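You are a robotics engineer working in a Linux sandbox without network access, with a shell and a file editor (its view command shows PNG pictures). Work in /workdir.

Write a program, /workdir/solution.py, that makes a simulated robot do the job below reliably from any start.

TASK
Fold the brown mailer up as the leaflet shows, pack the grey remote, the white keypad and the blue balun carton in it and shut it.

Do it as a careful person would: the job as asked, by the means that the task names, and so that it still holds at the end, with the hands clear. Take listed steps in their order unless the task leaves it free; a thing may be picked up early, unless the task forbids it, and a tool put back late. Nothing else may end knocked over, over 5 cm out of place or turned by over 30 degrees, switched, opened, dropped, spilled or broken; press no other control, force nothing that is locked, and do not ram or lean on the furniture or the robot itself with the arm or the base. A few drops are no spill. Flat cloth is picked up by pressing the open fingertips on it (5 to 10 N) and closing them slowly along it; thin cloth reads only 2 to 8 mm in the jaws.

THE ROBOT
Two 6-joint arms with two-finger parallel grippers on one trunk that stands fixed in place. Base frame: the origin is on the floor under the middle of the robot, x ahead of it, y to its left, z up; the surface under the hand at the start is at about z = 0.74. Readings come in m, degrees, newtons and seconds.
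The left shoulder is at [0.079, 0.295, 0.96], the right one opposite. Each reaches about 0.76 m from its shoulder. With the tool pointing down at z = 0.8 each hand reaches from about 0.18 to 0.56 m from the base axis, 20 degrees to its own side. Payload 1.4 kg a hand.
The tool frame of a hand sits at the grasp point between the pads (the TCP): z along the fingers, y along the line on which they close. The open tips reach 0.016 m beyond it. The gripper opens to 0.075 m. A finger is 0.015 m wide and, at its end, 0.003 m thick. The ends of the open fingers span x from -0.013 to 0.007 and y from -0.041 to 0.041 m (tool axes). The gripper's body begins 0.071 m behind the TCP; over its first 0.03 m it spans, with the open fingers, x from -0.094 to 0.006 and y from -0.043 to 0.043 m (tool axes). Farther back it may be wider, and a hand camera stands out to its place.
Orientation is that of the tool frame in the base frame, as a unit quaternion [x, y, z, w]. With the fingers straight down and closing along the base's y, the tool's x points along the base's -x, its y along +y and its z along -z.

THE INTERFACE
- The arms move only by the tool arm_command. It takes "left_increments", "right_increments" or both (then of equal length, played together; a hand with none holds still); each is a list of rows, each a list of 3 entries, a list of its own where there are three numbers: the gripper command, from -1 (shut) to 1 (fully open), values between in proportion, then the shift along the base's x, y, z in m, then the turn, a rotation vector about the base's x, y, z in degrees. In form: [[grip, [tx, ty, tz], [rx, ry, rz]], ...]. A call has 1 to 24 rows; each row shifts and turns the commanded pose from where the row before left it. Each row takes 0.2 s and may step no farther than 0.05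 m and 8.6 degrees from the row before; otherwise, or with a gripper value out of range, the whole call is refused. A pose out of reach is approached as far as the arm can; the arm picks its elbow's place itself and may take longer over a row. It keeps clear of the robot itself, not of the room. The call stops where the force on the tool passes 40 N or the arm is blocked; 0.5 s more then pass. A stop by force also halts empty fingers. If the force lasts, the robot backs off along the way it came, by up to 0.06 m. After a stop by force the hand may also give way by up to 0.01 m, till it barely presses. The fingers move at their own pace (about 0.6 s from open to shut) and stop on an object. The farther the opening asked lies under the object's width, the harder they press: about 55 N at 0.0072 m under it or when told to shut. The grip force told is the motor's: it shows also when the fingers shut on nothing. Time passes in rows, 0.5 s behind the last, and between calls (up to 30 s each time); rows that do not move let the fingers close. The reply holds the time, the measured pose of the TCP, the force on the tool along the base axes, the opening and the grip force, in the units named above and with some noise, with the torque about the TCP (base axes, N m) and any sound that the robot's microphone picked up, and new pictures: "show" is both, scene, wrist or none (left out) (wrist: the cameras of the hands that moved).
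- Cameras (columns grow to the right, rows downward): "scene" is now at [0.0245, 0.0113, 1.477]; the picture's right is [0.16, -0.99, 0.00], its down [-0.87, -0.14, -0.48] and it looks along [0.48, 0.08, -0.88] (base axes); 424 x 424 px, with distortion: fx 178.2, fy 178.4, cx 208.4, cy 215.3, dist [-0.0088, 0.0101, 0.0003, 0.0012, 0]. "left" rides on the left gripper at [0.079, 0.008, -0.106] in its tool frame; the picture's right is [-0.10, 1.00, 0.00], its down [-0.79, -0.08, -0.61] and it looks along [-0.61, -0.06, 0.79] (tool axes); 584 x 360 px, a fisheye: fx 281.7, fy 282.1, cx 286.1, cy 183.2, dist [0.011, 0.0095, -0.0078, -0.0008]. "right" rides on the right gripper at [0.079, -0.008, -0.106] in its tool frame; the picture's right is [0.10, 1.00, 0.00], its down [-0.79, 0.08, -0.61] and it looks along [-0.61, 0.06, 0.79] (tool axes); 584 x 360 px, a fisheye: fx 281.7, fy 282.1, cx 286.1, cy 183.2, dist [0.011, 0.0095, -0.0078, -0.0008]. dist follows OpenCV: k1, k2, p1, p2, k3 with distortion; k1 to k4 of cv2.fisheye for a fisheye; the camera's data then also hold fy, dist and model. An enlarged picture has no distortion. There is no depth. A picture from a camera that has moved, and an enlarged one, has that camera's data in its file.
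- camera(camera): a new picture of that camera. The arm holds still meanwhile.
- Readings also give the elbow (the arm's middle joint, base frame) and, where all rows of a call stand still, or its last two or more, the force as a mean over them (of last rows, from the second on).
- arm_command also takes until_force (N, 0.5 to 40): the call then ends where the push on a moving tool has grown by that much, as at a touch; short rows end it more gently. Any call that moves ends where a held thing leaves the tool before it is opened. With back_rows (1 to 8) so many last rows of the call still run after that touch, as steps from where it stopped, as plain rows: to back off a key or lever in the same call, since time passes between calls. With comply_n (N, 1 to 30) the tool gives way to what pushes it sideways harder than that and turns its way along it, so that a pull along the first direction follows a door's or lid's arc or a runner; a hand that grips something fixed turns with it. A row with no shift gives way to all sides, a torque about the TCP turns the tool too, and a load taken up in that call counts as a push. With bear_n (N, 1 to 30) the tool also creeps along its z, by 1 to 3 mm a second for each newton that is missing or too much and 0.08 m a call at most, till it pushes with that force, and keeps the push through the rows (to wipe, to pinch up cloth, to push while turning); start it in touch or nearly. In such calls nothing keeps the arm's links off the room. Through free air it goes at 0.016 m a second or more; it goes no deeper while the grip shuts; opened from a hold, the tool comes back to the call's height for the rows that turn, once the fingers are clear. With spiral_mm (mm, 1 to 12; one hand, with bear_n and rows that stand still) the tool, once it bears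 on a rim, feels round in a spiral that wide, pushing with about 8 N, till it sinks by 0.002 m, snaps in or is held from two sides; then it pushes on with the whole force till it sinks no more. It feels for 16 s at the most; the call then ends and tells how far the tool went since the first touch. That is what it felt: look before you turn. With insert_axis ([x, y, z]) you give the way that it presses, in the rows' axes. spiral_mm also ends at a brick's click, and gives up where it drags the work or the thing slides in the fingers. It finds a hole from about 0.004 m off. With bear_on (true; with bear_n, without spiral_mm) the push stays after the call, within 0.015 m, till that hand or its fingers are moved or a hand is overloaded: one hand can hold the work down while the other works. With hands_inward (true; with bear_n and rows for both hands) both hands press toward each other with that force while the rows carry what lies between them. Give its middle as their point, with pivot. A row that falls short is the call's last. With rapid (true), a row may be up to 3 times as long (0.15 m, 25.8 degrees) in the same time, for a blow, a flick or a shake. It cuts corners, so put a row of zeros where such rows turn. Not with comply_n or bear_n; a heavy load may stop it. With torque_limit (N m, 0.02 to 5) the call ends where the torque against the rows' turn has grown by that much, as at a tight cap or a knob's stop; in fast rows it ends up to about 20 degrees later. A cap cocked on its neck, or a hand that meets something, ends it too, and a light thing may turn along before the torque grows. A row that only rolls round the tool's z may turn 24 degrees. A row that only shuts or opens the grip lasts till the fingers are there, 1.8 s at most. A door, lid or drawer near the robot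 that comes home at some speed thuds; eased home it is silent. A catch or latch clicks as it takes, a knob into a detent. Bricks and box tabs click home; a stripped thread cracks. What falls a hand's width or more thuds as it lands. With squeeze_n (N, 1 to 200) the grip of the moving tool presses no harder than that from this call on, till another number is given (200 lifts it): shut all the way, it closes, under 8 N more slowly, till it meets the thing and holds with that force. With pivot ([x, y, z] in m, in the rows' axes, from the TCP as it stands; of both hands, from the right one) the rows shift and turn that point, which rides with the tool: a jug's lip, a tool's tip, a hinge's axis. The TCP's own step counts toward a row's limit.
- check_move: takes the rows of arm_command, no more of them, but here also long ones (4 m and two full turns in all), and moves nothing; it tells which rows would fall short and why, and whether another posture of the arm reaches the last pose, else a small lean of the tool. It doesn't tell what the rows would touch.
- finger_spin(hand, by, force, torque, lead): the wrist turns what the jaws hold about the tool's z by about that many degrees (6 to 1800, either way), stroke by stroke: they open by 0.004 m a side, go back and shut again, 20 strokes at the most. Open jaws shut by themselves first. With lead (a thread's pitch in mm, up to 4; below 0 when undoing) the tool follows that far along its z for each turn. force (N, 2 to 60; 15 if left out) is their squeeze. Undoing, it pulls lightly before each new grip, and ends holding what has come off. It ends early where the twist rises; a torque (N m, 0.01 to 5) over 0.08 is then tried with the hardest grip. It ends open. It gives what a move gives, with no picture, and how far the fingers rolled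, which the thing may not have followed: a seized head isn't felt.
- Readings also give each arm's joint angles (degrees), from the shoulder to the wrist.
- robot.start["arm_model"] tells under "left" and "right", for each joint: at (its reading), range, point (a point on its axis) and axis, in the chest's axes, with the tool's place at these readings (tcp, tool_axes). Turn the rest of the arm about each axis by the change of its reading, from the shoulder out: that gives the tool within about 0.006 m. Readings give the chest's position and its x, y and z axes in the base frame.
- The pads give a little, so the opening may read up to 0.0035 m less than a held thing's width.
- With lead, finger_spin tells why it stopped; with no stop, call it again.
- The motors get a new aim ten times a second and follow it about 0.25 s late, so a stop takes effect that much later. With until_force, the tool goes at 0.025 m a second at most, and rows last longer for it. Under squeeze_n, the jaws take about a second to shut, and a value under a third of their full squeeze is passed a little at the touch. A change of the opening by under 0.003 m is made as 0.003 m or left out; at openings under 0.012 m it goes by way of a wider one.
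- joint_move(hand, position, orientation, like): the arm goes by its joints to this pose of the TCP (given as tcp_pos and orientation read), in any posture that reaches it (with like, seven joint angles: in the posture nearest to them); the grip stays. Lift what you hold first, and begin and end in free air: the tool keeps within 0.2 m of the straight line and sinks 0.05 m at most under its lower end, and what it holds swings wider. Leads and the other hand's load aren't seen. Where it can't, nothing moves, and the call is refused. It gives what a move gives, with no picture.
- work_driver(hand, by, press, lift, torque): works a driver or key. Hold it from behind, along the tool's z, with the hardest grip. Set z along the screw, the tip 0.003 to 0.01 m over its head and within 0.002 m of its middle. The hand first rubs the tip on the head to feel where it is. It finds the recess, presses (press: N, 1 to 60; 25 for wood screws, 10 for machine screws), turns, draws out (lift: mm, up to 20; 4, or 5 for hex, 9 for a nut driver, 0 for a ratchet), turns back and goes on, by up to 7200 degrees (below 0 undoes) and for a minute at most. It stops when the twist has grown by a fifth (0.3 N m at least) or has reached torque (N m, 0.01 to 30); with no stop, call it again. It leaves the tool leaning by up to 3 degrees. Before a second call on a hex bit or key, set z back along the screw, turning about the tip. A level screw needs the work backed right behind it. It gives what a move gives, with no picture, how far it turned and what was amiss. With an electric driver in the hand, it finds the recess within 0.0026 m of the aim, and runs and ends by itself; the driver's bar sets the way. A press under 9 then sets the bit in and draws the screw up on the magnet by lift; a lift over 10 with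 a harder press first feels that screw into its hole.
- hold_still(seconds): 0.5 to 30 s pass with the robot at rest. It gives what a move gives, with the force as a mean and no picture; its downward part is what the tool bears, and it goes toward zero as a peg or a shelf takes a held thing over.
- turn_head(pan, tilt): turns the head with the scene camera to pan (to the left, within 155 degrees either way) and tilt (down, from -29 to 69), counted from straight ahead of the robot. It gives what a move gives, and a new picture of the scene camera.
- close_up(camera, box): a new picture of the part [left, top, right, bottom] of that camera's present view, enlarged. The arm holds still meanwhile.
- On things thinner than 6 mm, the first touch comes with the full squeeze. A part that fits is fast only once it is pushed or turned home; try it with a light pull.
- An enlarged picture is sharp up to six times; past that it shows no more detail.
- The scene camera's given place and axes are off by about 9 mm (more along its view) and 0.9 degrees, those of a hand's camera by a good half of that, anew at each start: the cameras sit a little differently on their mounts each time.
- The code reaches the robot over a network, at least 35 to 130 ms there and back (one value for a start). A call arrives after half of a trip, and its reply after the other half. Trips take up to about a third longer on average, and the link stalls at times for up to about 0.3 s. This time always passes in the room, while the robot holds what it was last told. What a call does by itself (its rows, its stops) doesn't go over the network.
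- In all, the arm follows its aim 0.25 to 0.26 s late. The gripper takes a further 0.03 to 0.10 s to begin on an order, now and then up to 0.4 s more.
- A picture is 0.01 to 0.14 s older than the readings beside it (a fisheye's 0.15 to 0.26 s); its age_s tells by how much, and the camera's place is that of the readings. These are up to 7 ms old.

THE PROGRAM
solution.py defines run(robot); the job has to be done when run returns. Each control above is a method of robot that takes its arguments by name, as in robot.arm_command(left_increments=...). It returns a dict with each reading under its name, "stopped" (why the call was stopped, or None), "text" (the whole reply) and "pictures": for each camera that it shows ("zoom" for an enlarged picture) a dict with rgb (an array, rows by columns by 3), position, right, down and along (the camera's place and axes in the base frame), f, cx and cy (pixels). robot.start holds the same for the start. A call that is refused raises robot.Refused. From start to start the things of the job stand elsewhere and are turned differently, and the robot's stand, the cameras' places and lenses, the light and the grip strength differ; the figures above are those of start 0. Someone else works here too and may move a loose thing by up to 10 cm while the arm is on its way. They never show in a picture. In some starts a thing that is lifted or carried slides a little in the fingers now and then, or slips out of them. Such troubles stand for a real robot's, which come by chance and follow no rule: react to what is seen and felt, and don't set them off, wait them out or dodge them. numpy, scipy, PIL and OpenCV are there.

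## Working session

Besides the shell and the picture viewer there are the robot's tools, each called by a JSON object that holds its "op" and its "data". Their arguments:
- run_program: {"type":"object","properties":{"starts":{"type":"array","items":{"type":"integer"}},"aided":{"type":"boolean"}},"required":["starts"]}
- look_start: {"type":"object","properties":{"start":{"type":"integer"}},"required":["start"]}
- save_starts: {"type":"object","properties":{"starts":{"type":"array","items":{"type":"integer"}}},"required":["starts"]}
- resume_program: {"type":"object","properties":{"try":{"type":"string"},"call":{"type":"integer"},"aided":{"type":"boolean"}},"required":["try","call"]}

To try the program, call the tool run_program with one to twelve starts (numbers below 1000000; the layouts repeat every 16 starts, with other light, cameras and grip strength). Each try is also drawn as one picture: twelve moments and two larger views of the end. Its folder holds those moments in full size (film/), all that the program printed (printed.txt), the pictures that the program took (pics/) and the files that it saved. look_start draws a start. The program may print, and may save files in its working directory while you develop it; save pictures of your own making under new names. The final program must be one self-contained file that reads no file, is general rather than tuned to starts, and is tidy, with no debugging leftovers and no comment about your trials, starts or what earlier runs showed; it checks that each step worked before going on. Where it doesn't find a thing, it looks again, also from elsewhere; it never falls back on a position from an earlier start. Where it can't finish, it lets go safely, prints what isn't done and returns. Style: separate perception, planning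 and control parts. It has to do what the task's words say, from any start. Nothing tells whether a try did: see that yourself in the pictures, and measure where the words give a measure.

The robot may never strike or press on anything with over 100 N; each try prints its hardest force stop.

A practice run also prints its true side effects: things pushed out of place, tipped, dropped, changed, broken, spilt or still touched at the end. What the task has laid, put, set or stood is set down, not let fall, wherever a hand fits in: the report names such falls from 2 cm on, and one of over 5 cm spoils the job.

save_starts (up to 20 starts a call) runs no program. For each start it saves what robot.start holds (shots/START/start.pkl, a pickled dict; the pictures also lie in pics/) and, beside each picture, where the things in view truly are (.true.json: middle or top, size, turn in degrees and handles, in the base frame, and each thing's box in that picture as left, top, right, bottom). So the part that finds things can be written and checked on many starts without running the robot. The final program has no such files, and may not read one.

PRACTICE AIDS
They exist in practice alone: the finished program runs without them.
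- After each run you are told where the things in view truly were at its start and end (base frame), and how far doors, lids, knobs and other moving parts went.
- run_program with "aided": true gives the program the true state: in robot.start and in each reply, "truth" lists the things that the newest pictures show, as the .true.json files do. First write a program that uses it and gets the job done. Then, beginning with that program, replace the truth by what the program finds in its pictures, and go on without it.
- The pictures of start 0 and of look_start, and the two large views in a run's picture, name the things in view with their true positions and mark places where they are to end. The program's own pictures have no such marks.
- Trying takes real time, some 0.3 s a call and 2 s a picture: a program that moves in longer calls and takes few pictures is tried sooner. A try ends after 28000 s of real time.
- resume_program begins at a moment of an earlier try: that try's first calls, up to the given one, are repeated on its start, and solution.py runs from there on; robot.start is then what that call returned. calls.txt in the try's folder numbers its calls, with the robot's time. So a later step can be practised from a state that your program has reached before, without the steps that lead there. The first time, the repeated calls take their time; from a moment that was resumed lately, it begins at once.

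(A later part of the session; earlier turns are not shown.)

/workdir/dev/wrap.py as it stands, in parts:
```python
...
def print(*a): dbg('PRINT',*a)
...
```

View /workdir/pics/m.png

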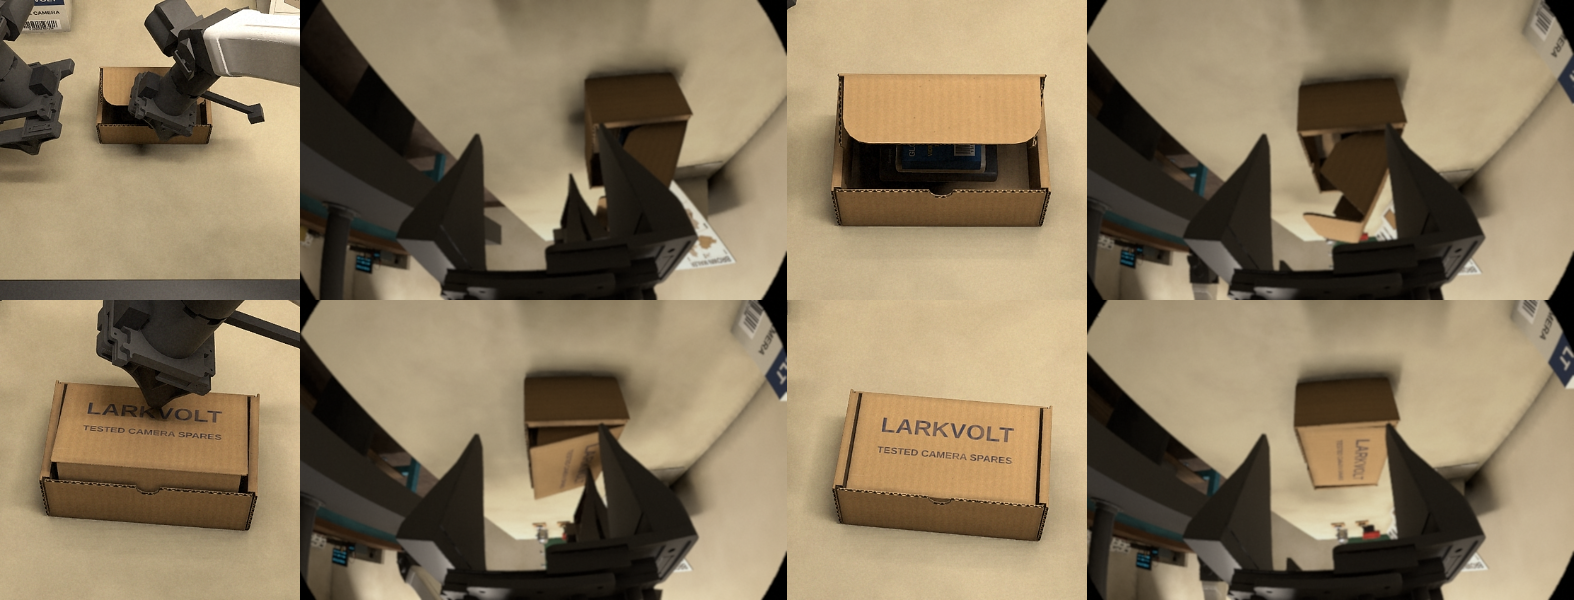

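```bash
cd /workdir; ls runs/128_start1018/pics/*.png | tail -12 | head -4; grep -h -A14 "the lid folded" runs/12[1247]*/log.txt | grep -A1 "break_lid" | grep look | sed 's/.*err//' | tr '\n' ';' | cut -c1-900; python3 - <<'EOF'
import cv2,numpy as np,glob
fs=sorted(glob.glob('runs/128_start1018/pics/*.png'))
g=sorted(glob.glob('runs/128_start1015/pics/*.png'))
ims=[cv2.imread(f) for f in (fs[-10],fs[-9],g[-5])]
print(fs[-10],fs[-9],g[-5])
cv2.imwrite('pics/m.png',np.hstack([cv2.resize(i,(424,424)) for i in ims]))
EOF
```

```text
runs/128_start1018/pics/660_zoom.png
runs/128_start1018/pics/665_zoom.png
runs/128_start1018/pics/675_zoom.png
runs/128_start1018/pics/694_zoom.png
 -0,-0,-0.1 lid=34/34?; -0,1,0.2 lid=32/28?; 0,1,0.6 lid=29/28?; -0,0,0.6 lid=28/27?; -2,3,-0.7 lid=35/29?; -3,2,-0.3 lid=33/30?; -1,-1,0.1 lid=34/35? wingL=101/92; 0,-1,-0.1 lid=30/29?; -3,5,-0.4 lid=42/31?; 1,2,-0.2 lid=30/29?; 3,-1,0.1 lid=32/29?; -2,1,-0.1 lid=31/28?; -1,1,0.1 lid=30/28? wingL=102/91; -1,-0,0.7 lid=35/29? wingL=102/89; 1,1,-0.4 lid=29/29?; 0,0,-0.5 lid=29/28? wingL=103/88; -1,1,0.3 lid=35/29?; -2,1,0.1 lid=41/31?; 0,-2,0.5 lid=29/28?; 1,-0,-0.2 lid=34/30? wingL=103/87; -0,1,-0.5 lid=32/31? wingL=104/89; -3,1,-0.2 lid=33/35?; 1,1,-1.0 lid=31/29?;
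runs/128_start1018/pics/675_zoom.png runs/128_start1018/pics/694_zoom.png runs/128_start1015/pics/620_zoom.png
```

View /workdir/pics/m.png

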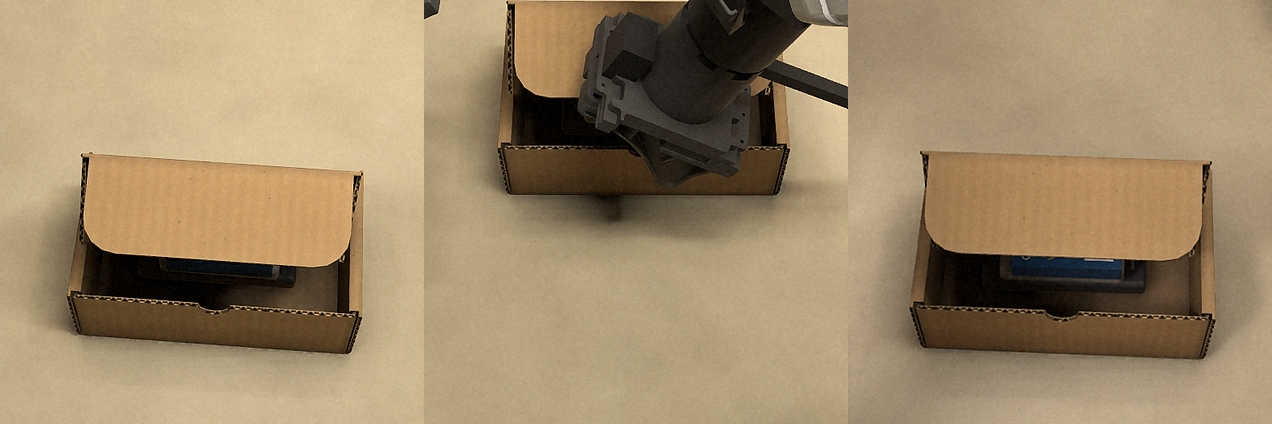

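```bash
cd /workdir && cmp solution.py final_v1.py && echo same && wc -l solution.py && ls -d 12* | tail -5
```

```text
same
2408 solution.pyls: cannot access '12*': No such file or directory
```

{"op": "run_program", "data": {"starts": [1010,1013,1016,1017,1019,1020,1022,1023]}}

```text
start 1010: the program ran to its end; ended at 1246 s after 711 calls; force stops 0; side effects: none; picture: runs/129_start1010/film.png
truly, at the start (base frame, m): brown mailer middle [0.438, 0.025, 0.741], turned -75.0 degrees; brown mailer inside top [0.442, 0.026, 0.743], turned -75.0 degrees; white keypad middle [0.466, -0.296, 0.748], turned -92.0 degrees; blue balun carton middle [0.656, -0.146, 0.748], turned -147.0 degrees; brown mailer right front ear middle [0.384, -0.114, 0.741], turned to -0.0 degrees (shut 90.0, open 0.0); brown mailer front wall middle [0.351, 0.001, 0.741], turned to -0.0 degrees (shut 90.0, open 0.0); brown mailer right outer wall middle [0.473, -0.102, 0.741], turned to -0.0 degrees (shut 90.0, open 0.0); brown mailer left front ear middle [0.321, 0.117, 0.741], turned to -0.0 degrees (shut 90.0, open 0.0); brown mailer right wall top middle [0.483, -0.138, 0.741], turned to 0.0 degrees (shut 90.0, open 0.0); brown mailer left wall top middle [0.393, 0.188, 0.741], turned to 0.0 degrees (shut 90.0, open 0.0); brown mailer left outer wall middle [0.403, 0.152, 0.741], turned to -0.0 degrees (shut 90.0, open 0.0); brown mailer right inner wall middle [0.492, -0.173, 0.741], turned to 0.0 degrees (shut 90.0, open 0.0); brown mailer left inner wall middle [0.384, 0.223, 0.741], turned to 0.0 degrees (shut 90.0, open 0.0); brown mailer left back ear middle [0.492, 0.164, 0.741], turned to 0.0 degrees (shut 90.0, open 0.0); brown mailer right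 back ear middle [0.555, -0.067, 0.741], turned to 0.0 degrees (shut 90.0, open 0.0); brown mailer back wall middle [0.525, 0.049, 0.741], turned to -0.0 degrees (shut 90.0, open 0.0)
truly, at the end (base frame, m): brown mailer middle [0.417, -0.028, 0.741], turned -106.0 degrees; brown mailer right wall top middle [0.391, -0.12, 0.809], turned to 87.5 degrees (shut 90.0, open 0.0); brown mailer right outer wall middle [0.39, -0.123, 0.775], turned to 89.6 degrees (shut 90.0, open 0.0); brown mailer right front ear middle [0.36, -0.111, 0.774], turned to 89.5 degrees (shut 90.0, open 0.0); brown mailer right inner wall middle [0.392, -0.116, 0.776], turned to 91.9 degrees (shut 90.0, open 0.0); brown mailer right lid wing middle [0.394, -0.113, 0.781], turned to 89.1 degrees (shut 90.0, open 0.0); brown mailer left front ear middle [0.414, 0.072, 0.774], turned to 89.5 degrees (shut 90.0, open 0.0); brown mailer left wall top middle [0.444, 0.063, 0.809], turned to 88.4 degrees (shut 90.0, open 0.0); brown mailer left outer wall middle [0.445, 0.066, 0.775], turned to 89.6 degrees (shut 90.0, open 0.0); brown mailer left inner wall middle [0.443, 0.059, 0.776], turned to 91.0 degrees (shut 90.0, open 0.0); brown mailer left lid wing middle [0.443, 0.055, 0.781], turned to 89.5 degrees (shut 90.0, open 0.0); brown mailer lid middle [0.418, -0.029, 0.806], turned to 91.5 degrees (shut 90.0, open 0.0); brown mailer front wall middle [0.363, -0.012, 0.775], turned to 89.4 degrees (shut 90.0, open 0.0); brown mailer tuck flap middle [0.366, -0.013, 0.774], turned to 88.1 degrees (shut 90.0, open 0.0); brown mailer back wall middle [0.471, -0.044, 0.775], turned to 90.9 degrees (shut 90.0, open 0.0); emitter middle [0.538, -0.58, 0.763], turned -90.0 degrees
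truly, parts that move: brown mailer right front ear turns from 90 (shut) to 0 (open) degrees: -0 at the start, -0.1 to 148.9 on the way, 89.5 at the end; brown mailer front wall turns from 90 (shut) to 0 (open) degrees: -0 at the start, -0.5 to 128.9 on the way, 89.4 at the end; brown mailer right outer wall turns from 90 (shut) to 0 (open) degrees: -0 at the start, -0 to 90.4 on the way, 89.6 at the end; brown mailer left front ear turns from 90 (shut) to 0 (open) degrees: -0 at the start, -0.1 to 154.8 on the way, 89.5 at the end; brown mailer right wall top turns from 90 (shut) to 0 (open) degrees: 0 at the start, -0.9 to 99.6 on the way, 87.5 at the end; brown mailer left wall top turns from 90 (shut) to 0 (open) degrees: 0 at the start, -0.1 to 93.6 on the way, 88.4 at the end; brown mailer left outer wall turns from 90 (shut) to 0 (open) degrees: -0 at the start, -0 to 90.5 on the way, 89.6 at the end; brown mailer right inner wall turns from 90 (shut) to 0 (open) degrees: 0 at the start, 0 to 108.2 on the way, 91.9 at the end
Setback, the front folded: the front edge slipped off the finger
The mailer is folded, packed and shut.

start 1013: the program ran to its end; ended at 1174 s after 623 calls; force stops 1, the hardest at 40 N; side effects: none; picture: runs/129_start1013/film.png
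truly, at the start (base frame, m): brown mailer middle [0.373, -0.006, 0.741], turned -83.0 degrees; grey remote middle [0.339, 0.347, 0.748], turned -123.0 degrees; brown mailer inside top [0.377, -0.005, 0.743], turned -83.0 degrees; white keypad middle [0.512, -0.228, 0.748], turned -46.0 degrees; blue balun carton middle [0.475, -0.409, 0.748], turned -29.0 degrees; brown mailer left outer wall middle [0.357, 0.125, 0.741], turned to -0.0 degrees (shut 90.0, open 0.0); brown mailer left front ear middle [0.27, 0.103, 0.741], turned to -0.0 degrees (shut 90.0, open 0.0); brown mailer left wall top middle [0.352, 0.162, 0.741], turned to 0.0 degrees (shut 90.0, open 0.0); brown mailer front wall middle [0.284, -0.017, 0.741], turned to 0.0 degrees (shut 90.0, open 0.0); brown mailer left inner wall middle [0.348, 0.198, 0.741], turned to 0.0 degrees (shut 90.0, open 0.0); brown mailer left back ear middle [0.446, 0.124, 0.741], turned to 0.0 degrees (shut 90.0, open 0.0); brown mailer back wall middle [0.462, 0.005, 0.741], turned to -0.0 degrees (shut 90.0, open 0.0); brown mailer right front ear middle [0.3, -0.136, 0.741], turned to -0.0 degrees (shut 90.0, open 0.0); brown mailer right outer wall middle [0.389, -0.137, 0.741], turned to -0.0 degrees (shut 90.0, open 0.0); brown mailer left lid wing middle [0.536, 0.127, 0.741], turned to 0.0 degrees (shut 90.0, open 0.0); brown mailer lid middle [0.55, 0.016, 0.741], turned to -0.0 degrees (shut 90.0, open 0.0)
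truly, at the end (base frame, m): brown mailer middle [0.39, -0.013, 0.741], turned -105.0 degrees; brown mailer right wall top middle [0.366, -0.105, 0.809], turned to 88.8 degrees (shut 90.0, open 0.0); brown mailer right outer wall middle [0.365, -0.108, 0.775], turned to 89.6 degrees (shut 90.0, open 0.0); brown mailer right front ear middle [0.335, -0.097, 0.774], turned to 89.5 degrees (shut 90.0, open 0.0); brown mailer right inner wall middle [0.367, -0.101, 0.776], turned to 90.6 degrees (shut 90.0, open 0.0); brown mailer right lid wing middle [0.37, -0.097, 0.782], turned to 92.2 degrees (shut 90.0, open 0.0); brown mailer left front ear middle [0.383, 0.087, 0.774], turned to 89.5 degrees (shut 90.0, open 0.0); brown mailer left wall top middle [0.414, 0.079, 0.809], turned to 88.6 degrees (shut 90.0, open 0.0); brown mailer left outer wall middle [0.415, 0.082, 0.775], turned to 89.6 degrees (shut 90.0, open 0.0); brown mailer left inner wall middle [0.413, 0.075, 0.776], turned to 90.8 degrees (shut 90.0, open 0.0); brown mailer left lid wing middle [0.413, 0.07, 0.782], turned to 92.6 degrees (shut 90.0, open 0.0); brown mailer lid middle [0.39, -0.013, 0.807], turned to 90.9 degrees (shut 90.0, open 0.0); emitter middle [0.388, -0.63, 0.763], turned -90.0 degrees; ribbed block middle [0.388, -0.63, 0.748], turned -90.0 degrees; brown mailer tuck flap middle [0.338, 0.001, 0.775], turned to 88.7 degrees (shut 90.0, open 0.0); brown mailer back wall middle [0.444, -0.027, 0.775], turned to 91.0 degrees (shut 90.0, open 0.0)
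truly, parts that move: brown mailer left outer wall turns from 90 (shut) to 0 (open) degrees: -0 at the start, -0 to 90.4 on the way, 89.6 at the end; brown mailer left front ear turns from 90 (shut) to 0 (open) degrees: -0 at the start, -1.9 to 156.3 on the way, 89.5 at the end; brown mailer left wall top turns from 90 (shut) to 0 (open) degrees: 0 at the start, 0 to 96.6 on the way, 88.6 at the end; brown mailer front wall turns from 90 (shut) to 0 (open) degrees: 0 at the start, 0 to 135.3 on the way, 89.4 at the end; brown mailer left inner wall turns from 90 (shut) to 0 (open) degrees: 0 at the start, 0 to 105 on the way, 90.8 at the end; brown mailer left back ear turns from 90 (shut) to 0 (open) degrees: 0 at the start, -17.8 to 146.7 on the way, 89.5 at the end; brown mailer back wall turns from 90 (shut) to 0 (open) degrees: -0 at the start, -0 to 92.4 on the way, 91 at the end; brown mailer right front ear turns from 90 (shut) to 0 (open) degrees: -0 at the start, -1.9 to 156.9 on the way, 89.5 at the end
Setback, the front folded: stopped in row 10 (left hand): the force on the tool passed its limit at 40 N (the readings are from after the stop); the commanded pose is now the measured one
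The mailer is folded, packed and shut.

start 1016: the program ran to its end; ended at 1077 s after 589 calls; force stops 0; side effects: none; picture: runs/129_start1016/film.png
truly, at the start (base frame, m): brown mailer middle [0.404, -0.056, 0.741], turned -81.0 degrees; grey remote middle [0.433, 0.285, 0.748], turned -63.0 degrees; brown mailer inside top [0.408, -0.055, 0.743], turned -81.0 degrees; white keypad middle [0.31, -0.368, 0.748], turned 151.0 degrees; blue balun carton middle [0.486, -0.356, 0.748], turned 136.0 degrees; brown mailer left front ear middle [0.298, 0.049, 0.741], turned to -0.0 degrees (shut 90.0, open 0.0); brown mailer left outer wall middle [0.384, 0.075, 0.741], turned to -0.0 degrees (shut 90.0, open 0.0); brown mailer left wall top middle [0.378, 0.111, 0.741], turned to 0.0 degrees (shut 90.0, open 0.0); brown mailer left inner wall middle [0.372, 0.147, 0.741], turned to 0.0 degrees (shut 90.0, open 0.0); brown mailer right front ear middle [0.334, -0.188, 0.741], turned to -0.0 degrees (shut 90.0, open 0.0); brown mailer left back ear middle [0.473, 0.076, 0.741], turned to 0.0 degrees (shut 90.0, open 0.0); brown mailer front wall middle [0.315, -0.069, 0.741], turned to 0.0 degrees (shut 90.0, open 0.0); brown mailer right wall top middle [0.429, -0.223, 0.741], turned to 0.0 degrees (shut 90.0, open 0.0); brown mailer right outer wall middle [0.424, -0.186, 0.741], turned to -0.0 degrees (shut 90.0, open 0.0); brown mailer right inner wall middle [0.435, -0.259, 0.741], turned to 0.0 degrees (shut 90.0, open 0.0); brown mailer back wall middle [0.493, -0.042, 0.741], turned to -0.0 degrees (shut 90.0, open 0.0)
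truly, at the end (base frame, m): brown mailer middle [0.381, -0.032, 0.741], turned -105.0 degrees; brown mailer right wall top middle [0.356, -0.124, 0.808], turned to 90.6 degrees (shut 90.0, open 0.0); brown mailer right outer wall middle [0.355, -0.127, 0.775], turned to 89.6 degrees (shut 90.0, open 0.0); brown mailer right front ear middle [0.326, -0.116, 0.774], turned to 89.5 degrees (shut 90.0, open 0.0); brown mailer right inner wall middle [0.357, -0.12, 0.775], turned to 88.8 degrees (shut 90.0, open 0.0); brown mailer right lid wing middle [0.36, -0.116, 0.781], turned to 92.0 degrees (shut 90.0, open 0.0); brown mailer left front ear middle [0.374, 0.068, 0.774], turned to 89.5 degrees (shut 90.0, open 0.0); brown mailer left wall top middle [0.405, 0.06, 0.809], turned to 90.0 degrees (shut 90.0, open 0.0); brown mailer left outer wall middle [0.406, 0.063, 0.775], turned to 89.6 degrees (shut 90.0, open 0.0); brown mailer left inner wall middle [0.404, 0.056, 0.776], turned to 89.3 degrees (shut 90.0, open 0.0); brown mailer left lid wing middle [0.404, 0.05, 0.781], turned to 94.9 degrees (shut 90.0, open 0.0); brown mailer lid middle [0.381, -0.032, 0.806], turned to 91.5 degrees (shut 90.0, open 0.0); brown mailer front wall middle [0.326, -0.018, 0.775], turned to 89.4 degrees (shut 90.0, open 0.0); brown mailer tuck flap middle [0.329, -0.018, 0.774], turned to 88.1 degrees (shut 90.0, open 0.0); brown mailer back wall middle [0.435, -0.046, 0.775], turned to 90.9 degrees (shut 90.0, open 0.0); leaflet middle [0.69, -0.416, 0.873], turned -101.0 degrees
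truly, parts that move: brown mailer left front ear turns from 90 (shut) to 0 (open) degrees: -0 at the start, -2.3 to 151.6 on the way, 89.5 at the end; brown mailer left outer wall turns from 90 (shut) to 0 (open) degrees: -0 at the start, -0 to 90.4 on the way, 89.6 at the end; brown mailer left wall top turns from 90 (shut) to 0 (open) degrees: 0 at the start, 0 to 91 on the way, 90 at the end; brown mailer left inner wall turns from 90 (shut) to 0 (open) degrees: 0 at the start, 0 to 108.8 on the way, 89.3 at the end; brown mailer right front ear turns from 90 (shut) to 0 (open) degrees: -0 at the start, -2.3 to 154.9 on the way, 89.5 at the end; brown mailer left back ear turns from 90 (shut) to 0 (open) degrees: 0 at the start, -11.9 to 149.3 on the way, 89.5 at the end; brown mailer front wall turns from 90 (shut) to 0 (open) degrees: 0 at the start, 0 to 136.1 on the way, 89.4 at the end; brown mailer right wall top turns from 90 (shut) to 0 (open) degrees: 0 at the start, -0.9 to 99.5 on the way, 90.6 at the end
Setback, the remote out of the way: the jaws did not shut across the remote
The mailer is folded, packed and shut.

start 1017: the program ran to its end; ended at 1097 s after 622 calls; force stops 0; side effects: none; picture: runs/129_start1017/film.png
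truly, at the start (base frame, m): brown mailer middle [0.437, -0.094, 0.741], turned -85.0 degrees; grey remote middle [0.5, 0.227, 0.748], turned -177.0 degrees; brown mailer inside top [0.441, -0.094, 0.743], turned -85.0 degrees; white keypad middle [0.515, -0.496, 0.748], turned 6.0 degrees; blue balun carton middle [0.408, -0.389, 0.748], turned 160.0 degrees; brown mailer left front ear middle [0.338, 0.018, 0.741], turned to -0.0 degrees (shut 90.0, open 0.0); brown mailer right front ear middle [0.358, -0.221, 0.741], turned to -0.0 degrees (shut 90.0, open 0.0); brown mailer front wall middle [0.347, -0.101, 0.741], turned to 0.0 degrees (shut 90.0, open 0.0); brown mailer left outer wall middle [0.426, 0.038, 0.741], turned to -0.0 degrees (shut 90.0, open 0.0); brown mailer left wall top middle [0.423, 0.074, 0.741], turned to 0.0 degrees (shut 90.0, open 0.0); brown mailer right outer wall middle [0.448, -0.225, 0.741], turned to -0.0 degrees (shut 90.0, open 0.0); brown mailer left inner wall middle [0.42, 0.11, 0.741], turned to 0.0 degrees (shut 90.0, open 0.0); brown mailer right wall top middle [0.451, -0.262, 0.741], turned to 0.0 degrees (shut 90.0, open 0.0); brown mailer right inner wall middle [0.454, -0.298, 0.741], turned to 0.0 degrees (shut 90.0, open 0.0); brown mailer left back ear middle [0.515, 0.033, 0.741], turned to 0.0 degrees (shut 90.0, open 0.0); brown mailer right back ear middle [0.535, -0.206, 0.741], turned to 0.0 degrees (shut 90.0, open 0.0)
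truly, at the end (base frame, m): brown mailer middle [0.404, -0.016, 0.741], turned -105.0 degrees; brown mailer right wall top middle [0.379, -0.108, 0.809], turned to 89.0 degrees (shut 90.0, open 0.0); brown mailer right outer wall middle [0.378, -0.112, 0.775], turned to 89.6 degrees (shut 90.0, open 0.0); brown mailer right front ear middle [0.349, -0.1, 0.774], turned to 89.5 degrees (shut 90.0, open 0.0); brown mailer right inner wall middle [0.38, -0.105, 0.776], turned to 90.4 degrees (shut 90.0, open 0.0); brown mailer right lid wing middle [0.383, -0.099, 0.782], turned to 94.7 degrees (shut 90.0, open 0.0); brown mailer left front ear middle [0.398, 0.084, 0.774], turned to 89.5 degrees (shut 90.0, open 0.0); brown mailer left wall top middle [0.429, 0.075, 0.809], turned to 85.1 degrees (shut 90.0, open 0.0); brown mailer left outer wall middle [0.43, 0.079, 0.775], turned to 89.6 degrees (shut 90.0, open 0.0); brown mailer left inner wall middle [0.428, 0.072, 0.776], turned to 94.3 degrees (shut 90.0, open 0.0); brown mailer left lid wing middle [0.428, 0.067, 0.782], turned to 89.7 degrees (shut 90.0, open 0.0); brown mailer lid middle [0.405, -0.017, 0.807], turned to 90.9 degrees (shut 90.0, open 0.0); brown mailer tuck flap middle [0.352, -0.002, 0.775], turned to 88.7 degrees (shut 90.0, open 0.0); brown mailer front wall middle [0.349, -0.002, 0.775], turned to 89.4 degrees (shut 90.0, open 0.0); brown mailer back wall middle [0.458, -0.031, 0.775], turned to 90.9 degrees (shut 90.0, open 0.0)
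truly, parts that move: brown mailer left front ear turns from 90 (shut) to 0 (open) degrees: -0 at the start, -0.8 to 152.1 on the way, 89.5 at the end; brown mailer right front ear turns from 90 (shut) to 0 (open) degrees: -0 at the start, -0.8 to 151.5 on the way, 89.5 at the end; brown mailer front wall turns from 90 (shut) to 0 (open) degrees: 0 at the start, 0 to 134.2 on the way, 89.4 at the end; brown mailer left outer wall turns from 90 (shut) to 0 (open) degrees: -0 at the start, -0 to 90.4 on the way, 89.6 at the end; brown mailer left wall top turns from 90 (shut) to 0 (open) degrees: 0 at the start, -0.2 to 86.5 on the way, 85.1 at the end; brown mailer right outer wall turns from 90 (shut) to 0 (open) degrees: -0 at the start, -0 to 90.4 on the way, 89.6 at the end; brown mailer left inner wall turns from 90 (shut) to 0 (open) degrees: 0 at the start, 0 to 111.5 on the way, 94.3 at the end; brown mailer right wall top turns from 90 (shut) to 0 (open) degrees: 0 at the start, -1.8 to 99.5 on the way, 89 at the end
The mailer is folded, packed and shut.

start 1019: the program ran to its end; ended at 1182 s after 666 calls; force stops 0; side effects: none; picture: runs/129_start1019/film.png
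truly, at the start (base frame, m): brown mailer middle [0.484, -0.174, 0.741], turned 16.0 degrees; grey remote middle [0.518, 0.251, 0.748], turned -117.0 degrees; brown mailer inside top [0.483, -0.17, 0.743], turned 16.0 degrees; white keypad middle [0.529, -0.367, 0.748], turned 67.0 degrees; blue balun carton middle [0.518, -0.538, 0.748], turned 6.0 degrees; brown mailer left lid wing middle [0.328, -0.033, 0.741], turned to 0.0 degrees (shut 90.0, open 0.0); brown mailer left inner wall middle [0.287, -0.231, 0.741], turned to -0.0 degrees (shut 90.0, open 0.0); brown mailer left wall top middle [0.322, -0.221, 0.741], turned to -0.0 degrees (shut 90.0, open 0.0); brown mailer left back ear middle [0.345, -0.122, 0.741], turned to 0.0 degrees (shut 90.0, open 0.0); brown mailer tuck flap middle [0.412, 0.079, 0.741], turned to -0.0 degrees (shut 90.0, open 0.0); brown mailer left outer wall middle [0.358, -0.21, 0.741], turned to -0.0 degrees (shut 90.0, open 0.0); brown mailer lid middle [0.436, -0.003, 0.741], turned to -0.0 degrees (shut 90.0, open 0.0); brown mailer left front ear middle [0.393, -0.292, 0.741], turned to -0.0 degrees (shut 90.0, open 0.0); brown mailer back wall middle [0.46, -0.088, 0.741], turned to -0.0 degrees (shut 90.0, open 0.0); brown mailer front wall middle [0.509, -0.261, 0.741], turned to 0.0 degrees (shut 90.0, open 0.0); brown mailer right lid wing middle [0.543, 0.028, 0.741], turned to 0.0 degrees (shut 90.0, open 0.0)
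truly, at the end (base frame, m): brown mailer middle [0.383, -0.013, 0.741], turned -105.0 degrees; brown mailer right wall top middle [0.357, -0.105, 0.809], turned to 89.0 degrees (shut 90.0, open 0.0); brown mailer right outer wall middle [0.357, -0.108, 0.775], turned to 89.6 degrees (shut 90.0, open 0.0); brown mailer right front ear middle [0.327, -0.097, 0.774], turned to 89.5 degrees (shut 90.0, open 0.0); brown mailer right inner wall middle [0.358, -0.101, 0.776], turned to 90.4 degrees (shut 90.0, open 0.0); brown mailer right lid wing middle [0.361, -0.096, 0.781], turned to 93.1 degrees (shut 90.0, open 0.0); brown mailer left front ear middle [0.377, 0.087, 0.774], turned to 89.5 degrees (shut 90.0, open 0.0); brown mailer left wall top middle [0.408, 0.079, 0.809], turned to 87.5 degrees (shut 90.0, open 0.0); brown mailer left outer wall middle [0.409, 0.082, 0.775], turned to 89.6 degrees (shut 90.0, open 0.0); brown mailer left inner wall middle [0.407, 0.075, 0.776], turned to 91.9 degrees (shut 90.0, open 0.0); brown mailer left lid wing middle [0.407, 0.071, 0.781], turned to 89.1 degrees (shut 90.0, open 0.0); brown mailer lid middle [0.383, -0.013, 0.806], turned to 91.4 degrees (shut 90.0, open 0.0); brown mailer front wall middle [0.328, 0.002, 0.775], turned to 89.4 degrees (shut 90.0, open 0.0); brown mailer tuck flap middle [0.331, 0.001, 0.774], turned to 88.2 degrees (shut 90.0, open 0.0); brown mailer back wall middle [0.437, -0.028, 0.775], turned to 90.9 degrees (shut 90.0, open 0.0)
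truly, parts that move: brown mailer left lid wing turns from 90 (shut) to 0 (open) degrees: 0 at the start, -0.1 to 150.9 on the way, 89.1 at the end; brown mailer left inner wall turns from 90 (shut) to 0 (open) degrees: -0 at the start, -0 to 108.8 on the way, 91.9 at the end; brown mailer left wall top turns from 90 (shut) to 0 (open) degrees: -0 at the start, -0 to 96.7 on the way, 87.5 at the end; brown mailer left back ear turns from 90 (shut) to 0 (open) degrees: 0 at the start, -19.5 to 148.4 on the way, 89.5 at the end; brown mailer tuck flap turns from 90 (shut) to 0 (open) degrees: -0 at the start, -0 to 132.5 on the way, 88.2 at the end; brown mailer left outer wall turns from 90 (shut) to 0 (open) degrees: -0 at the start, -0.4 to 90.5 on the way, 89.6 at the end; brown mailer lid turns from 90 (shut) to 0 (open) degrees: -0 at the start, -6.9 to 91.5 on the way, 91.4 at the end; brown mailer left front ear turns from 90 (shut) to 0 (open) degrees: -0 at the start, -1 to 156.4 on the way, 89.5 at the end
The mailer is folded, packed and shut.

start 1020: the program ran to its end; ended at 1200 s after 661 calls; force stops 0; side effects: none; picture: runs/129_start1020/film.png
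truly, at the start (base frame, m): brown mailer middle [0.489, -0.12, 0.741], turned 29.0 degrees; grey remote middle [0.414, 0.235, 0.748], turned -96.0 degrees; brown mailer inside top [0.487, -0.116, 0.743], turned 29.0 degrees; white keypad middle [0.508, -0.35, 0.748], turned -72.0 degrees; blue balun carton middle [0.38, -0.364, 0.748], turned 105.0 degrees; brown mailer left lid wing middle [0.304, -0.019, 0.741], turned to 0.0 degrees (shut 90.0, open 0.0); brown mailer tuck flap middle [0.36, 0.109, 0.741], turned to -0.0 degrees (shut 90.0, open 0.0); brown mailer lid middle [0.401, 0.036, 0.741], turned to -0.0 degrees (shut 90.0, open 0.0); brown mailer left back ear middle [0.341, -0.101, 0.741], turned to 0.0 degrees (shut 90.0, open 0.0); brown mailer left inner wall middle [0.31, -0.22, 0.741], turned to 0.0 degrees (shut 90.0, open 0.0); brown mailer left wall top middle [0.342, -0.203, 0.741], turned to -0.0 degrees (shut 90.0, open 0.0); brown mailer left outer wall middle [0.374, -0.185, 0.741], turned to -0.0 degrees (shut 90.0, open 0.0); brown mailer back wall middle [0.445, -0.041, 0.741], turned to -0.0 degrees (shut 90.0, open 0.0); brown mailer left front ear middle [0.428, -0.256, 0.741], turned to -0.0 degrees (shut 90.0, open 0.0); brown mailer right lid wing middle [0.499, 0.09, 0.741], turned to 0.0 degrees (shut 90.0, open 0.0); brown mailer front wall middle [0.533, -0.198, 0.741], turned to 0.0 degrees (shut 90.0, open 0.0)
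truly, at the end (base frame, m): brown mailer middle [0.379, -0.01, 0.741], turned -104.0 degrees; brown mailer right wall top middle [0.356, -0.102, 0.809], turned to 90.1 degrees (shut 90.0, open 0.0); brown mailer right outer wall middle [0.355, -0.105, 0.775], turned to 89.6 degrees (shut 90.0, open 0.0); brown mailer right front ear middle [0.325, -0.094, 0.774], turned to 89.5 degrees (shut 90.0, open 0.0); brown mailer right inner wall middle [0.357, -0.098, 0.776], turned to 89.3 degrees (shut 90.0, open 0.0); brown mailer right lid wing middle [0.359, -0.093, 0.782], turned to 92.0 degrees (shut 90.0, open 0.0); brown mailer left front ear middle [0.372, 0.09, 0.774], turned to 89.5 degrees (shut 90.0, open 0.0); brown mailer left wall top middle [0.403, 0.082, 0.809], turned to 88.6 degrees (shut 90.0, open 0.0); brown mailer left outer wall middle [0.404, 0.086, 0.775], turned to 89.6 degrees (shut 90.0, open 0.0); brown mailer left inner wall middle [0.402, 0.079, 0.776], turned to 90.8 degrees (shut 90.0, open 0.0); brown mailer left lid wing middle [0.402, 0.073, 0.782], turned to 92.1 degrees (shut 90.0, open 0.0); brown mailer lid middle [0.38, -0.01, 0.807], turned to 90.7 degrees (shut 90.0, open 0.0); brown mailer back wall middle [0.433, -0.024, 0.775], turned to 91.0 degrees (shut 90.0, open 0.0); brown mailer tuck flap middle [0.327, 0.004, 0.775], turned to 88.9 degrees (shut 90.0, open 0.0); brown mailer front wall middle [0.324, 0.004, 0.775], turned to 89.4 degrees (shut 90.0, open 0.0)
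truly, parts that move: brown mailer left lid wing turns from 90 (shut) to 0 (open) degrees: 0 at the start, -0.1 to 156.6 on the way, 92.1 at the end; brown mailer tuck flap turns from 90 (shut) to 0 (open) degrees: -0 at the start, -0 to 134.3 on the way, 88.9 at the end; brown mailer lid turns from 90 (shut) to 0 (open) degrees: -0 at the start, -5.5 to 91.5 on the way, 90.7 at the end; brown mailer left back ear turns from 90 (shut) to 0 (open) degrees: 0 at the start, -16.9 to 147.9 on the way, 89.5 at the end; brown mailer left inner wall turns from 90 (shut) to 0 (open) degrees: 0 at the start, 0 to 109.5 on the way, 90.8 at the end; brown mailer left wall top turns from 90 (shut) to 0 (open) degrees: -0 at the start, -0 to 96.7 on the way, 88.6 at the end; brown mailer left outer wall turns from 90 (shut) to 0 (open) degrees: -0 at the start, -0.4 to 90.5 on the way, 89.6 at the end; brown mailer back wall turns from 90 (shut) to 0 (open) degrees: -0 at the start, -0.3 to 92.4 on the way, 91 at the end
The mailer is folded, packed and shut.

start 1022: the program ran to its end; ended at 1201 s after 684 calls; force stops 0; side effects: none; picture: runs/129_start1022/film.png
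truly, at the start (base frame, m): brown mailer middle [0.529, -0.12, 0.741], turned 36.0 degrees; grey remote middle [0.474, 0.283, 0.748], turned 41.0 degrees; brown mailer inside top [0.527, -0.116, 0.743], turned 36.0 degrees; white keypad middle [0.39, -0.372, 0.748], turned 155.0 degrees; blue balun carton middle [0.635, -0.468, 0.748], turned 179.0 degrees; brown mailer left lid wing middle [0.333, -0.043, 0.741], turned to 0.0 degrees (shut 90.0, open 0.0); brown mailer tuck flap middle [0.373, 0.092, 0.741], turned to -0.0 degrees (shut 90.0, open 0.0); brown mailer lid middle [0.423, 0.024, 0.741], turned to -0.0 degrees (shut 90.0, open 0.0); brown mailer left back ear middle [0.38, -0.12, 0.741], turned to 0.0 degrees (shut 90.0, open 0.0); brown mailer left inner wall middle [0.364, -0.242, 0.741], turned to 0.0 degrees (shut 90.0, open 0.0); brown mailer left wall top middle [0.393, -0.22, 0.741], turned to 0.0 degrees (shut 90.0, open 0.0); brown mailer back wall middle [0.476, -0.047, 0.741], turned to -0.0 degrees (shut 90.0, open 0.0); brown mailer left outer wall middle [0.423, -0.198, 0.741], turned to -0.0 degrees (shut 90.0, open 0.0); brown mailer right lid wing middle [0.513, 0.09, 0.741], turned to 0.0 degrees (shut 90.0, open 0.0); brown mailer left front ear middle [0.485, -0.262, 0.741], turned to -0.0 degrees (shut 90.0, open 0.0); brown mailer right back ear middle [0.573, 0.023, 0.741], turned to 0.0 degrees (shut 90.0, open 0.0)
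truly, at the end (base frame, m): brown mailer middle [0.389, -0.016, 0.741], turned -105.0 degrees; brown mailer right wall top middle [0.364, -0.107, 0.809], turned to 89.7 degrees (shut 90.0, open 0.0); brown mailer right outer wall middle [0.364, -0.111, 0.775], turned to 89.6 degrees (shut 90.0, open 0.0); brown mailer right front ear middle [0.334, -0.099, 0.774], turned to 89.5 degrees (shut 90.0, open 0.0); brown mailer right inner wall middle [0.365, -0.104, 0.776], turned to 89.7 degrees (shut 90.0, open 0.0); brown mailer right lid wing middle [0.368, -0.098, 0.782], turned to 95.0 degrees (shut 90.0, open 0.0); brown mailer left front ear middle [0.383, 0.085, 0.774], turned to 89.5 degrees (shut 90.0, open 0.0); brown mailer left wall top middle [0.414, 0.076, 0.809], turned to 90.4 degrees (shut 90.0, open 0.0); brown mailer left outer wall middle [0.415, 0.08, 0.775], turned to 89.6 degrees (shut 90.0, open 0.0); brown mailer left inner wall middle [0.413, 0.073, 0.776], turned to 89.0 degrees (shut 90.0, open 0.0); brown mailer left lid wing middle [0.413, 0.067, 0.781], turned to 91.9 degrees (shut 90.0, open 0.0); brown mailer lid middle [0.39, -0.016, 0.806], turned to 91.4 degrees (shut 90.0, open 0.0); brown mailer tuck flap middle [0.337, -0.002, 0.774], turned to 88.2 degrees (shut 90.0, open 0.0); brown mailer front wall middle [0.334, -0.001, 0.775], turned to 89.4 degrees (shut 90.0, open 0.0); brown mailer back wall middle [0.443, -0.03, 0.775], turned to 91.0 degrees (shut 90.0, open 0.0)
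truly, parts that move: brown mailer left lid wing turns from 90 (shut) to 0 (open) degrees: 0 at the start, 0 to 157.3 on the way, 91.9 at the end; brown mailer tuck flap turns from 90 (shut) to 0 (open) degrees: -0 at the start, -0 to 130.6 on the way, 88.2 at the end; brown mailer lid turns from 90 (shut) to 0 (open) degrees: -0 at the start, -6.5 to 91.5 on the way, 91.4 at the end; brown mailer left back ear turns from 90 (shut) to 0 (open) degrees: 0 at the start, -17.6 to 147.9 on the way, 89.5 at the end; brown mailer left inner wall turns from 90 (shut) to 0 (open) degrees: 0 at the start, -0.1 to 106.3 on the way, 89 at the end; brown mailer left wall top turns from 90 (shut) to 0 (open) degrees: 0 at the start, 0 to 95 on the way, 90.4 at the end; brown mailer back wall turns from 90 (shut) to 0 (open) degrees: -0 at the start, -0.1 to 92.4 on the way, 91 at the end; brown mailer left outer wall turns from 90 (shut) to 0 (open) degrees: -0 at the start, -0.3 to 90.5 on the way, 89.6 at the end
The mailer is folded, packed and shut.

start 1023: the program ran to its end; ended at 1165 s after 642 calls; force stops 2, the hardest at 53 N; side effects: none; picture: runs/129_start1023/film.png
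truly, at the start (base frame, m): brown mailer middle [0.391, -0.139, 0.741], turned -63.0 degrees; grey remote middle [0.368, 0.186, 0.748], turned 131.0 degrees; brown mailer inside top [0.395, -0.137, 0.743], turned -63.0 degrees; white keypad middle [0.377, -0.414, 0.748], turned 75.0 degrees; blue balun carton middle [0.575, -0.298, 0.748], turned -132.0 degrees; brown mailer left wall top middle [0.313, 0.011, 0.742], turned to 0.0 degrees (shut 90.0, open 0.0); brown mailer left inner wall middle [0.297, 0.043, 0.742], turned to 0.0 degrees (shut 90.0, open 0.0); brown mailer left outer wall middle [0.33, -0.022, 0.742], turned to 0.0 degrees (shut 90.0, open 0.0); brown mailer left front ear middle [0.257, -0.073, 0.742], turned to -0.0 degrees (shut 90.0, open 0.0); brown mailer left back ear middle [0.415, 0.008, 0.741], turned to 0.0 degrees (shut 90.0, open 0.0); brown mailer right front ear middle [0.368, -0.286, 0.742], turned to -0.0 degrees (shut 90.0, open 0.0); brown mailer front wall middle [0.312, -0.18, 0.742], turned to 0.0 degrees (shut 90.0, open 0.0); brown mailer right outer wall middle [0.452, -0.256, 0.742], turned to 0.0 degrees (shut 90.0, open 0.0); brown mailer back wall middle [0.471, -0.097, 0.741], turned to 0.0 degrees (shut 90.0, open 0.0); brown mailer right wall top middle [0.469, -0.289, 0.742], turned to 0.0 degrees (shut 90.0, open 0.0); brown mailer left lid wing middle [0.498, 0.042, 0.742], turned to 0.0 degrees (shut 90.0, open 0.0)
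truly, at the end (base frame, m): brown mailer middle [0.388, -0.008, 0.741], turned -103.0 degrees; brown mailer right wall top middle [0.367, -0.101, 0.809], turned to 88.5 degrees (shut 90.0, open 0.0); brown mailer right outer wall middle [0.366, -0.104, 0.775], turned to 89.6 degrees (shut 90.0, open 0.0); brown mailer right front ear middle [0.336, -0.094, 0.774], turned to 89.5 degrees (shut 90.0, open 0.0); brown mailer right inner wall middle [0.368, -0.097, 0.776], turned to 90.9 degrees (shut 90.0, open 0.0); brown mailer right lid wing middle [0.37, -0.092, 0.781], turned to 92.7 degrees (shut 90.0, open 0.0); brown mailer left front ear middle [0.378, 0.092, 0.774], turned to 89.5 degrees (shut 90.0, open 0.0); brown mailer left wall top middle [0.409, 0.085, 0.809], turned to 87.9 degrees (shut 90.0, open 0.0); brown mailer left outer wall middle [0.41, 0.088, 0.775], turned to 89.6 degrees (shut 90.0, open 0.0); brown mailer left inner wall middle [0.408, 0.081, 0.776], turned to 91.5 degrees (shut 90.0, open 0.0); brown mailer left lid wing middle [0.409, 0.077, 0.781], turned to 89.1 degrees (shut 90.0, open 0.0); brown mailer lid middle [0.388, -0.008, 0.806], turned to 91.5 degrees (shut 90.0, open 0.0); brown mailer front wall middle [0.332, 0.004, 0.775], turned to 89.4 degrees (shut 90.0, open 0.0); brown mailer tuck flap middle [0.335, 0.004, 0.774], turned to 88.1 degrees (shut 90.0, open 0.0); brown mailer back wall middle [0.442, -0.02, 0.775], turned to 90.9 degrees (shut 90.0, open 0.0)
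truly, parts that move: brown mailer left wall top turns from 90 (shut) to 0 (open) degrees: 0 at the start, 0 to 90.8 on the way, 87.9 at the end; brown mailer left inner wall turns from 90 (shut) to 0 (open) degrees: 0 at the start, 0 to 107.3 on the way, 91.5 at the end; brown mailer left outer wall turns from 90 (shut) to 0 (open) degrees: 0 at the start, -0.1 to 90.5 on the way, 89.6 at the end; brown mailer left front ear turns from 90 (shut) to 0 (open) degrees: -0 at the start, -0.4 to 158.2 on the way, 89.5 at the end; brown mailer left back ear turns from 90 (shut) to 0 (open) degrees: 0 at the start, -12.8 to 147.5 on the way, 89.5 at the end; brown mailer right front ear turns from 90 (shut) to 0 (open) degrees: -0 at the start, -0.4 to 149 on the way, 89.5 at the end; brown mailer front wall turns from 90 (shut) to 0 (open) degrees: 0 at the start, 0 to 105.2 on the way, 89.4 at the end; brown mailer right outer wall turns from 90 (shut) to 0 (open) degrees: 0 at the start, -0.1 to 90.4 on the way, 89.6 at the end
Setback, the front folded: stopped in row 1 (right hand): the force on the tool passed its limit at 53 N (the readings are from after the stop); the commanded pose is now the measured one
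The mailer is folded, packed and shut.
```

View /workdir/runs/129_start1023/film.png

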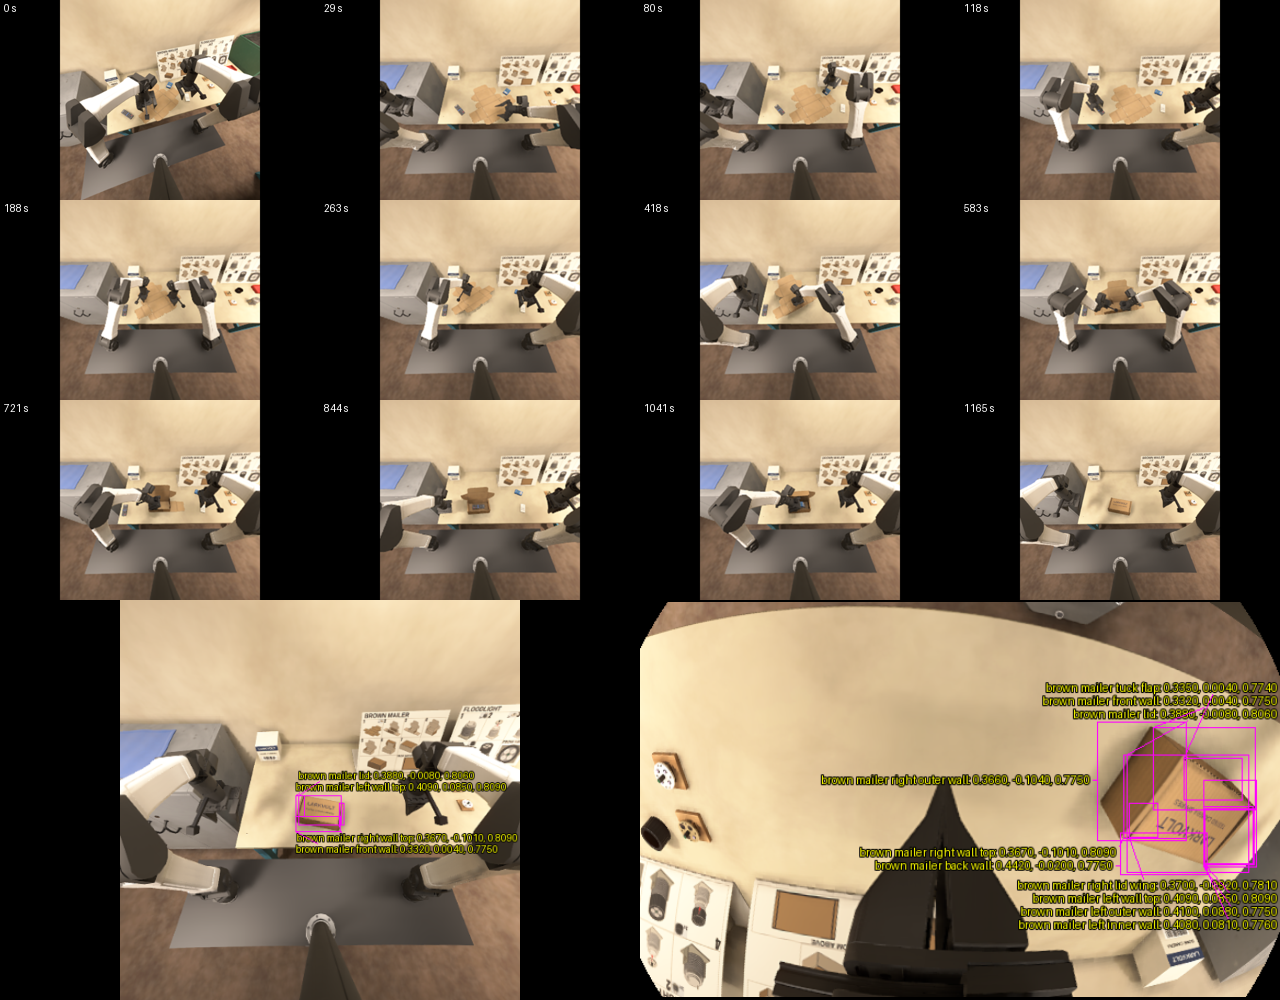

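```bash
cd /workdir && ls runs/129_start1023 runs/129_start1023/film && ls runs/129_start1023/pics | tail -30 && cat runs/129_start1023/printed.txt && grep -n "stopped\|passed its limit" runs/129_start1023/calls.txt | head -40
```

```text
runs/129_start1023:
calls.txt
film
film.png
pics
printed.txt
solution.py

runs/129_start1023/film:
00_0s.png
01_29s.png
02_80s.png
03_118s.png
04_188s.png
05_263s.png
06_418s.png
07_583s.png
08_721s.png
09_844s.png
10_1041s.png
11_1165s.png
595_zoom.json
595_zoom.png
596_zoom.json
596_zoom.png
604_zoom.json
604_zoom.png
622_zoom.json
622_zoom.png
628_zoom.json
628_zoom.png
640_zoom.json
640_zoom.png
644_zoom.json
644_zoom.png
651_zoom.json
651_zoom.png
660_zoom.json
660_zoom.png
665_zoom.json
665_zoom.png
676_zoom.json
676_zoom.png
690_zoom.json
690_zoom.png
692_left.json
692_left.png
698_zoom.json
698_zoom.png
701_left.json
701_left.png
Setback, the front folded: stopped in row 1 (right hand): the force on the tool passed its limit at 53 N (the readings are from after the stop); the commanded pose is now the measured one
The mailer is folded, packed and shut.
```

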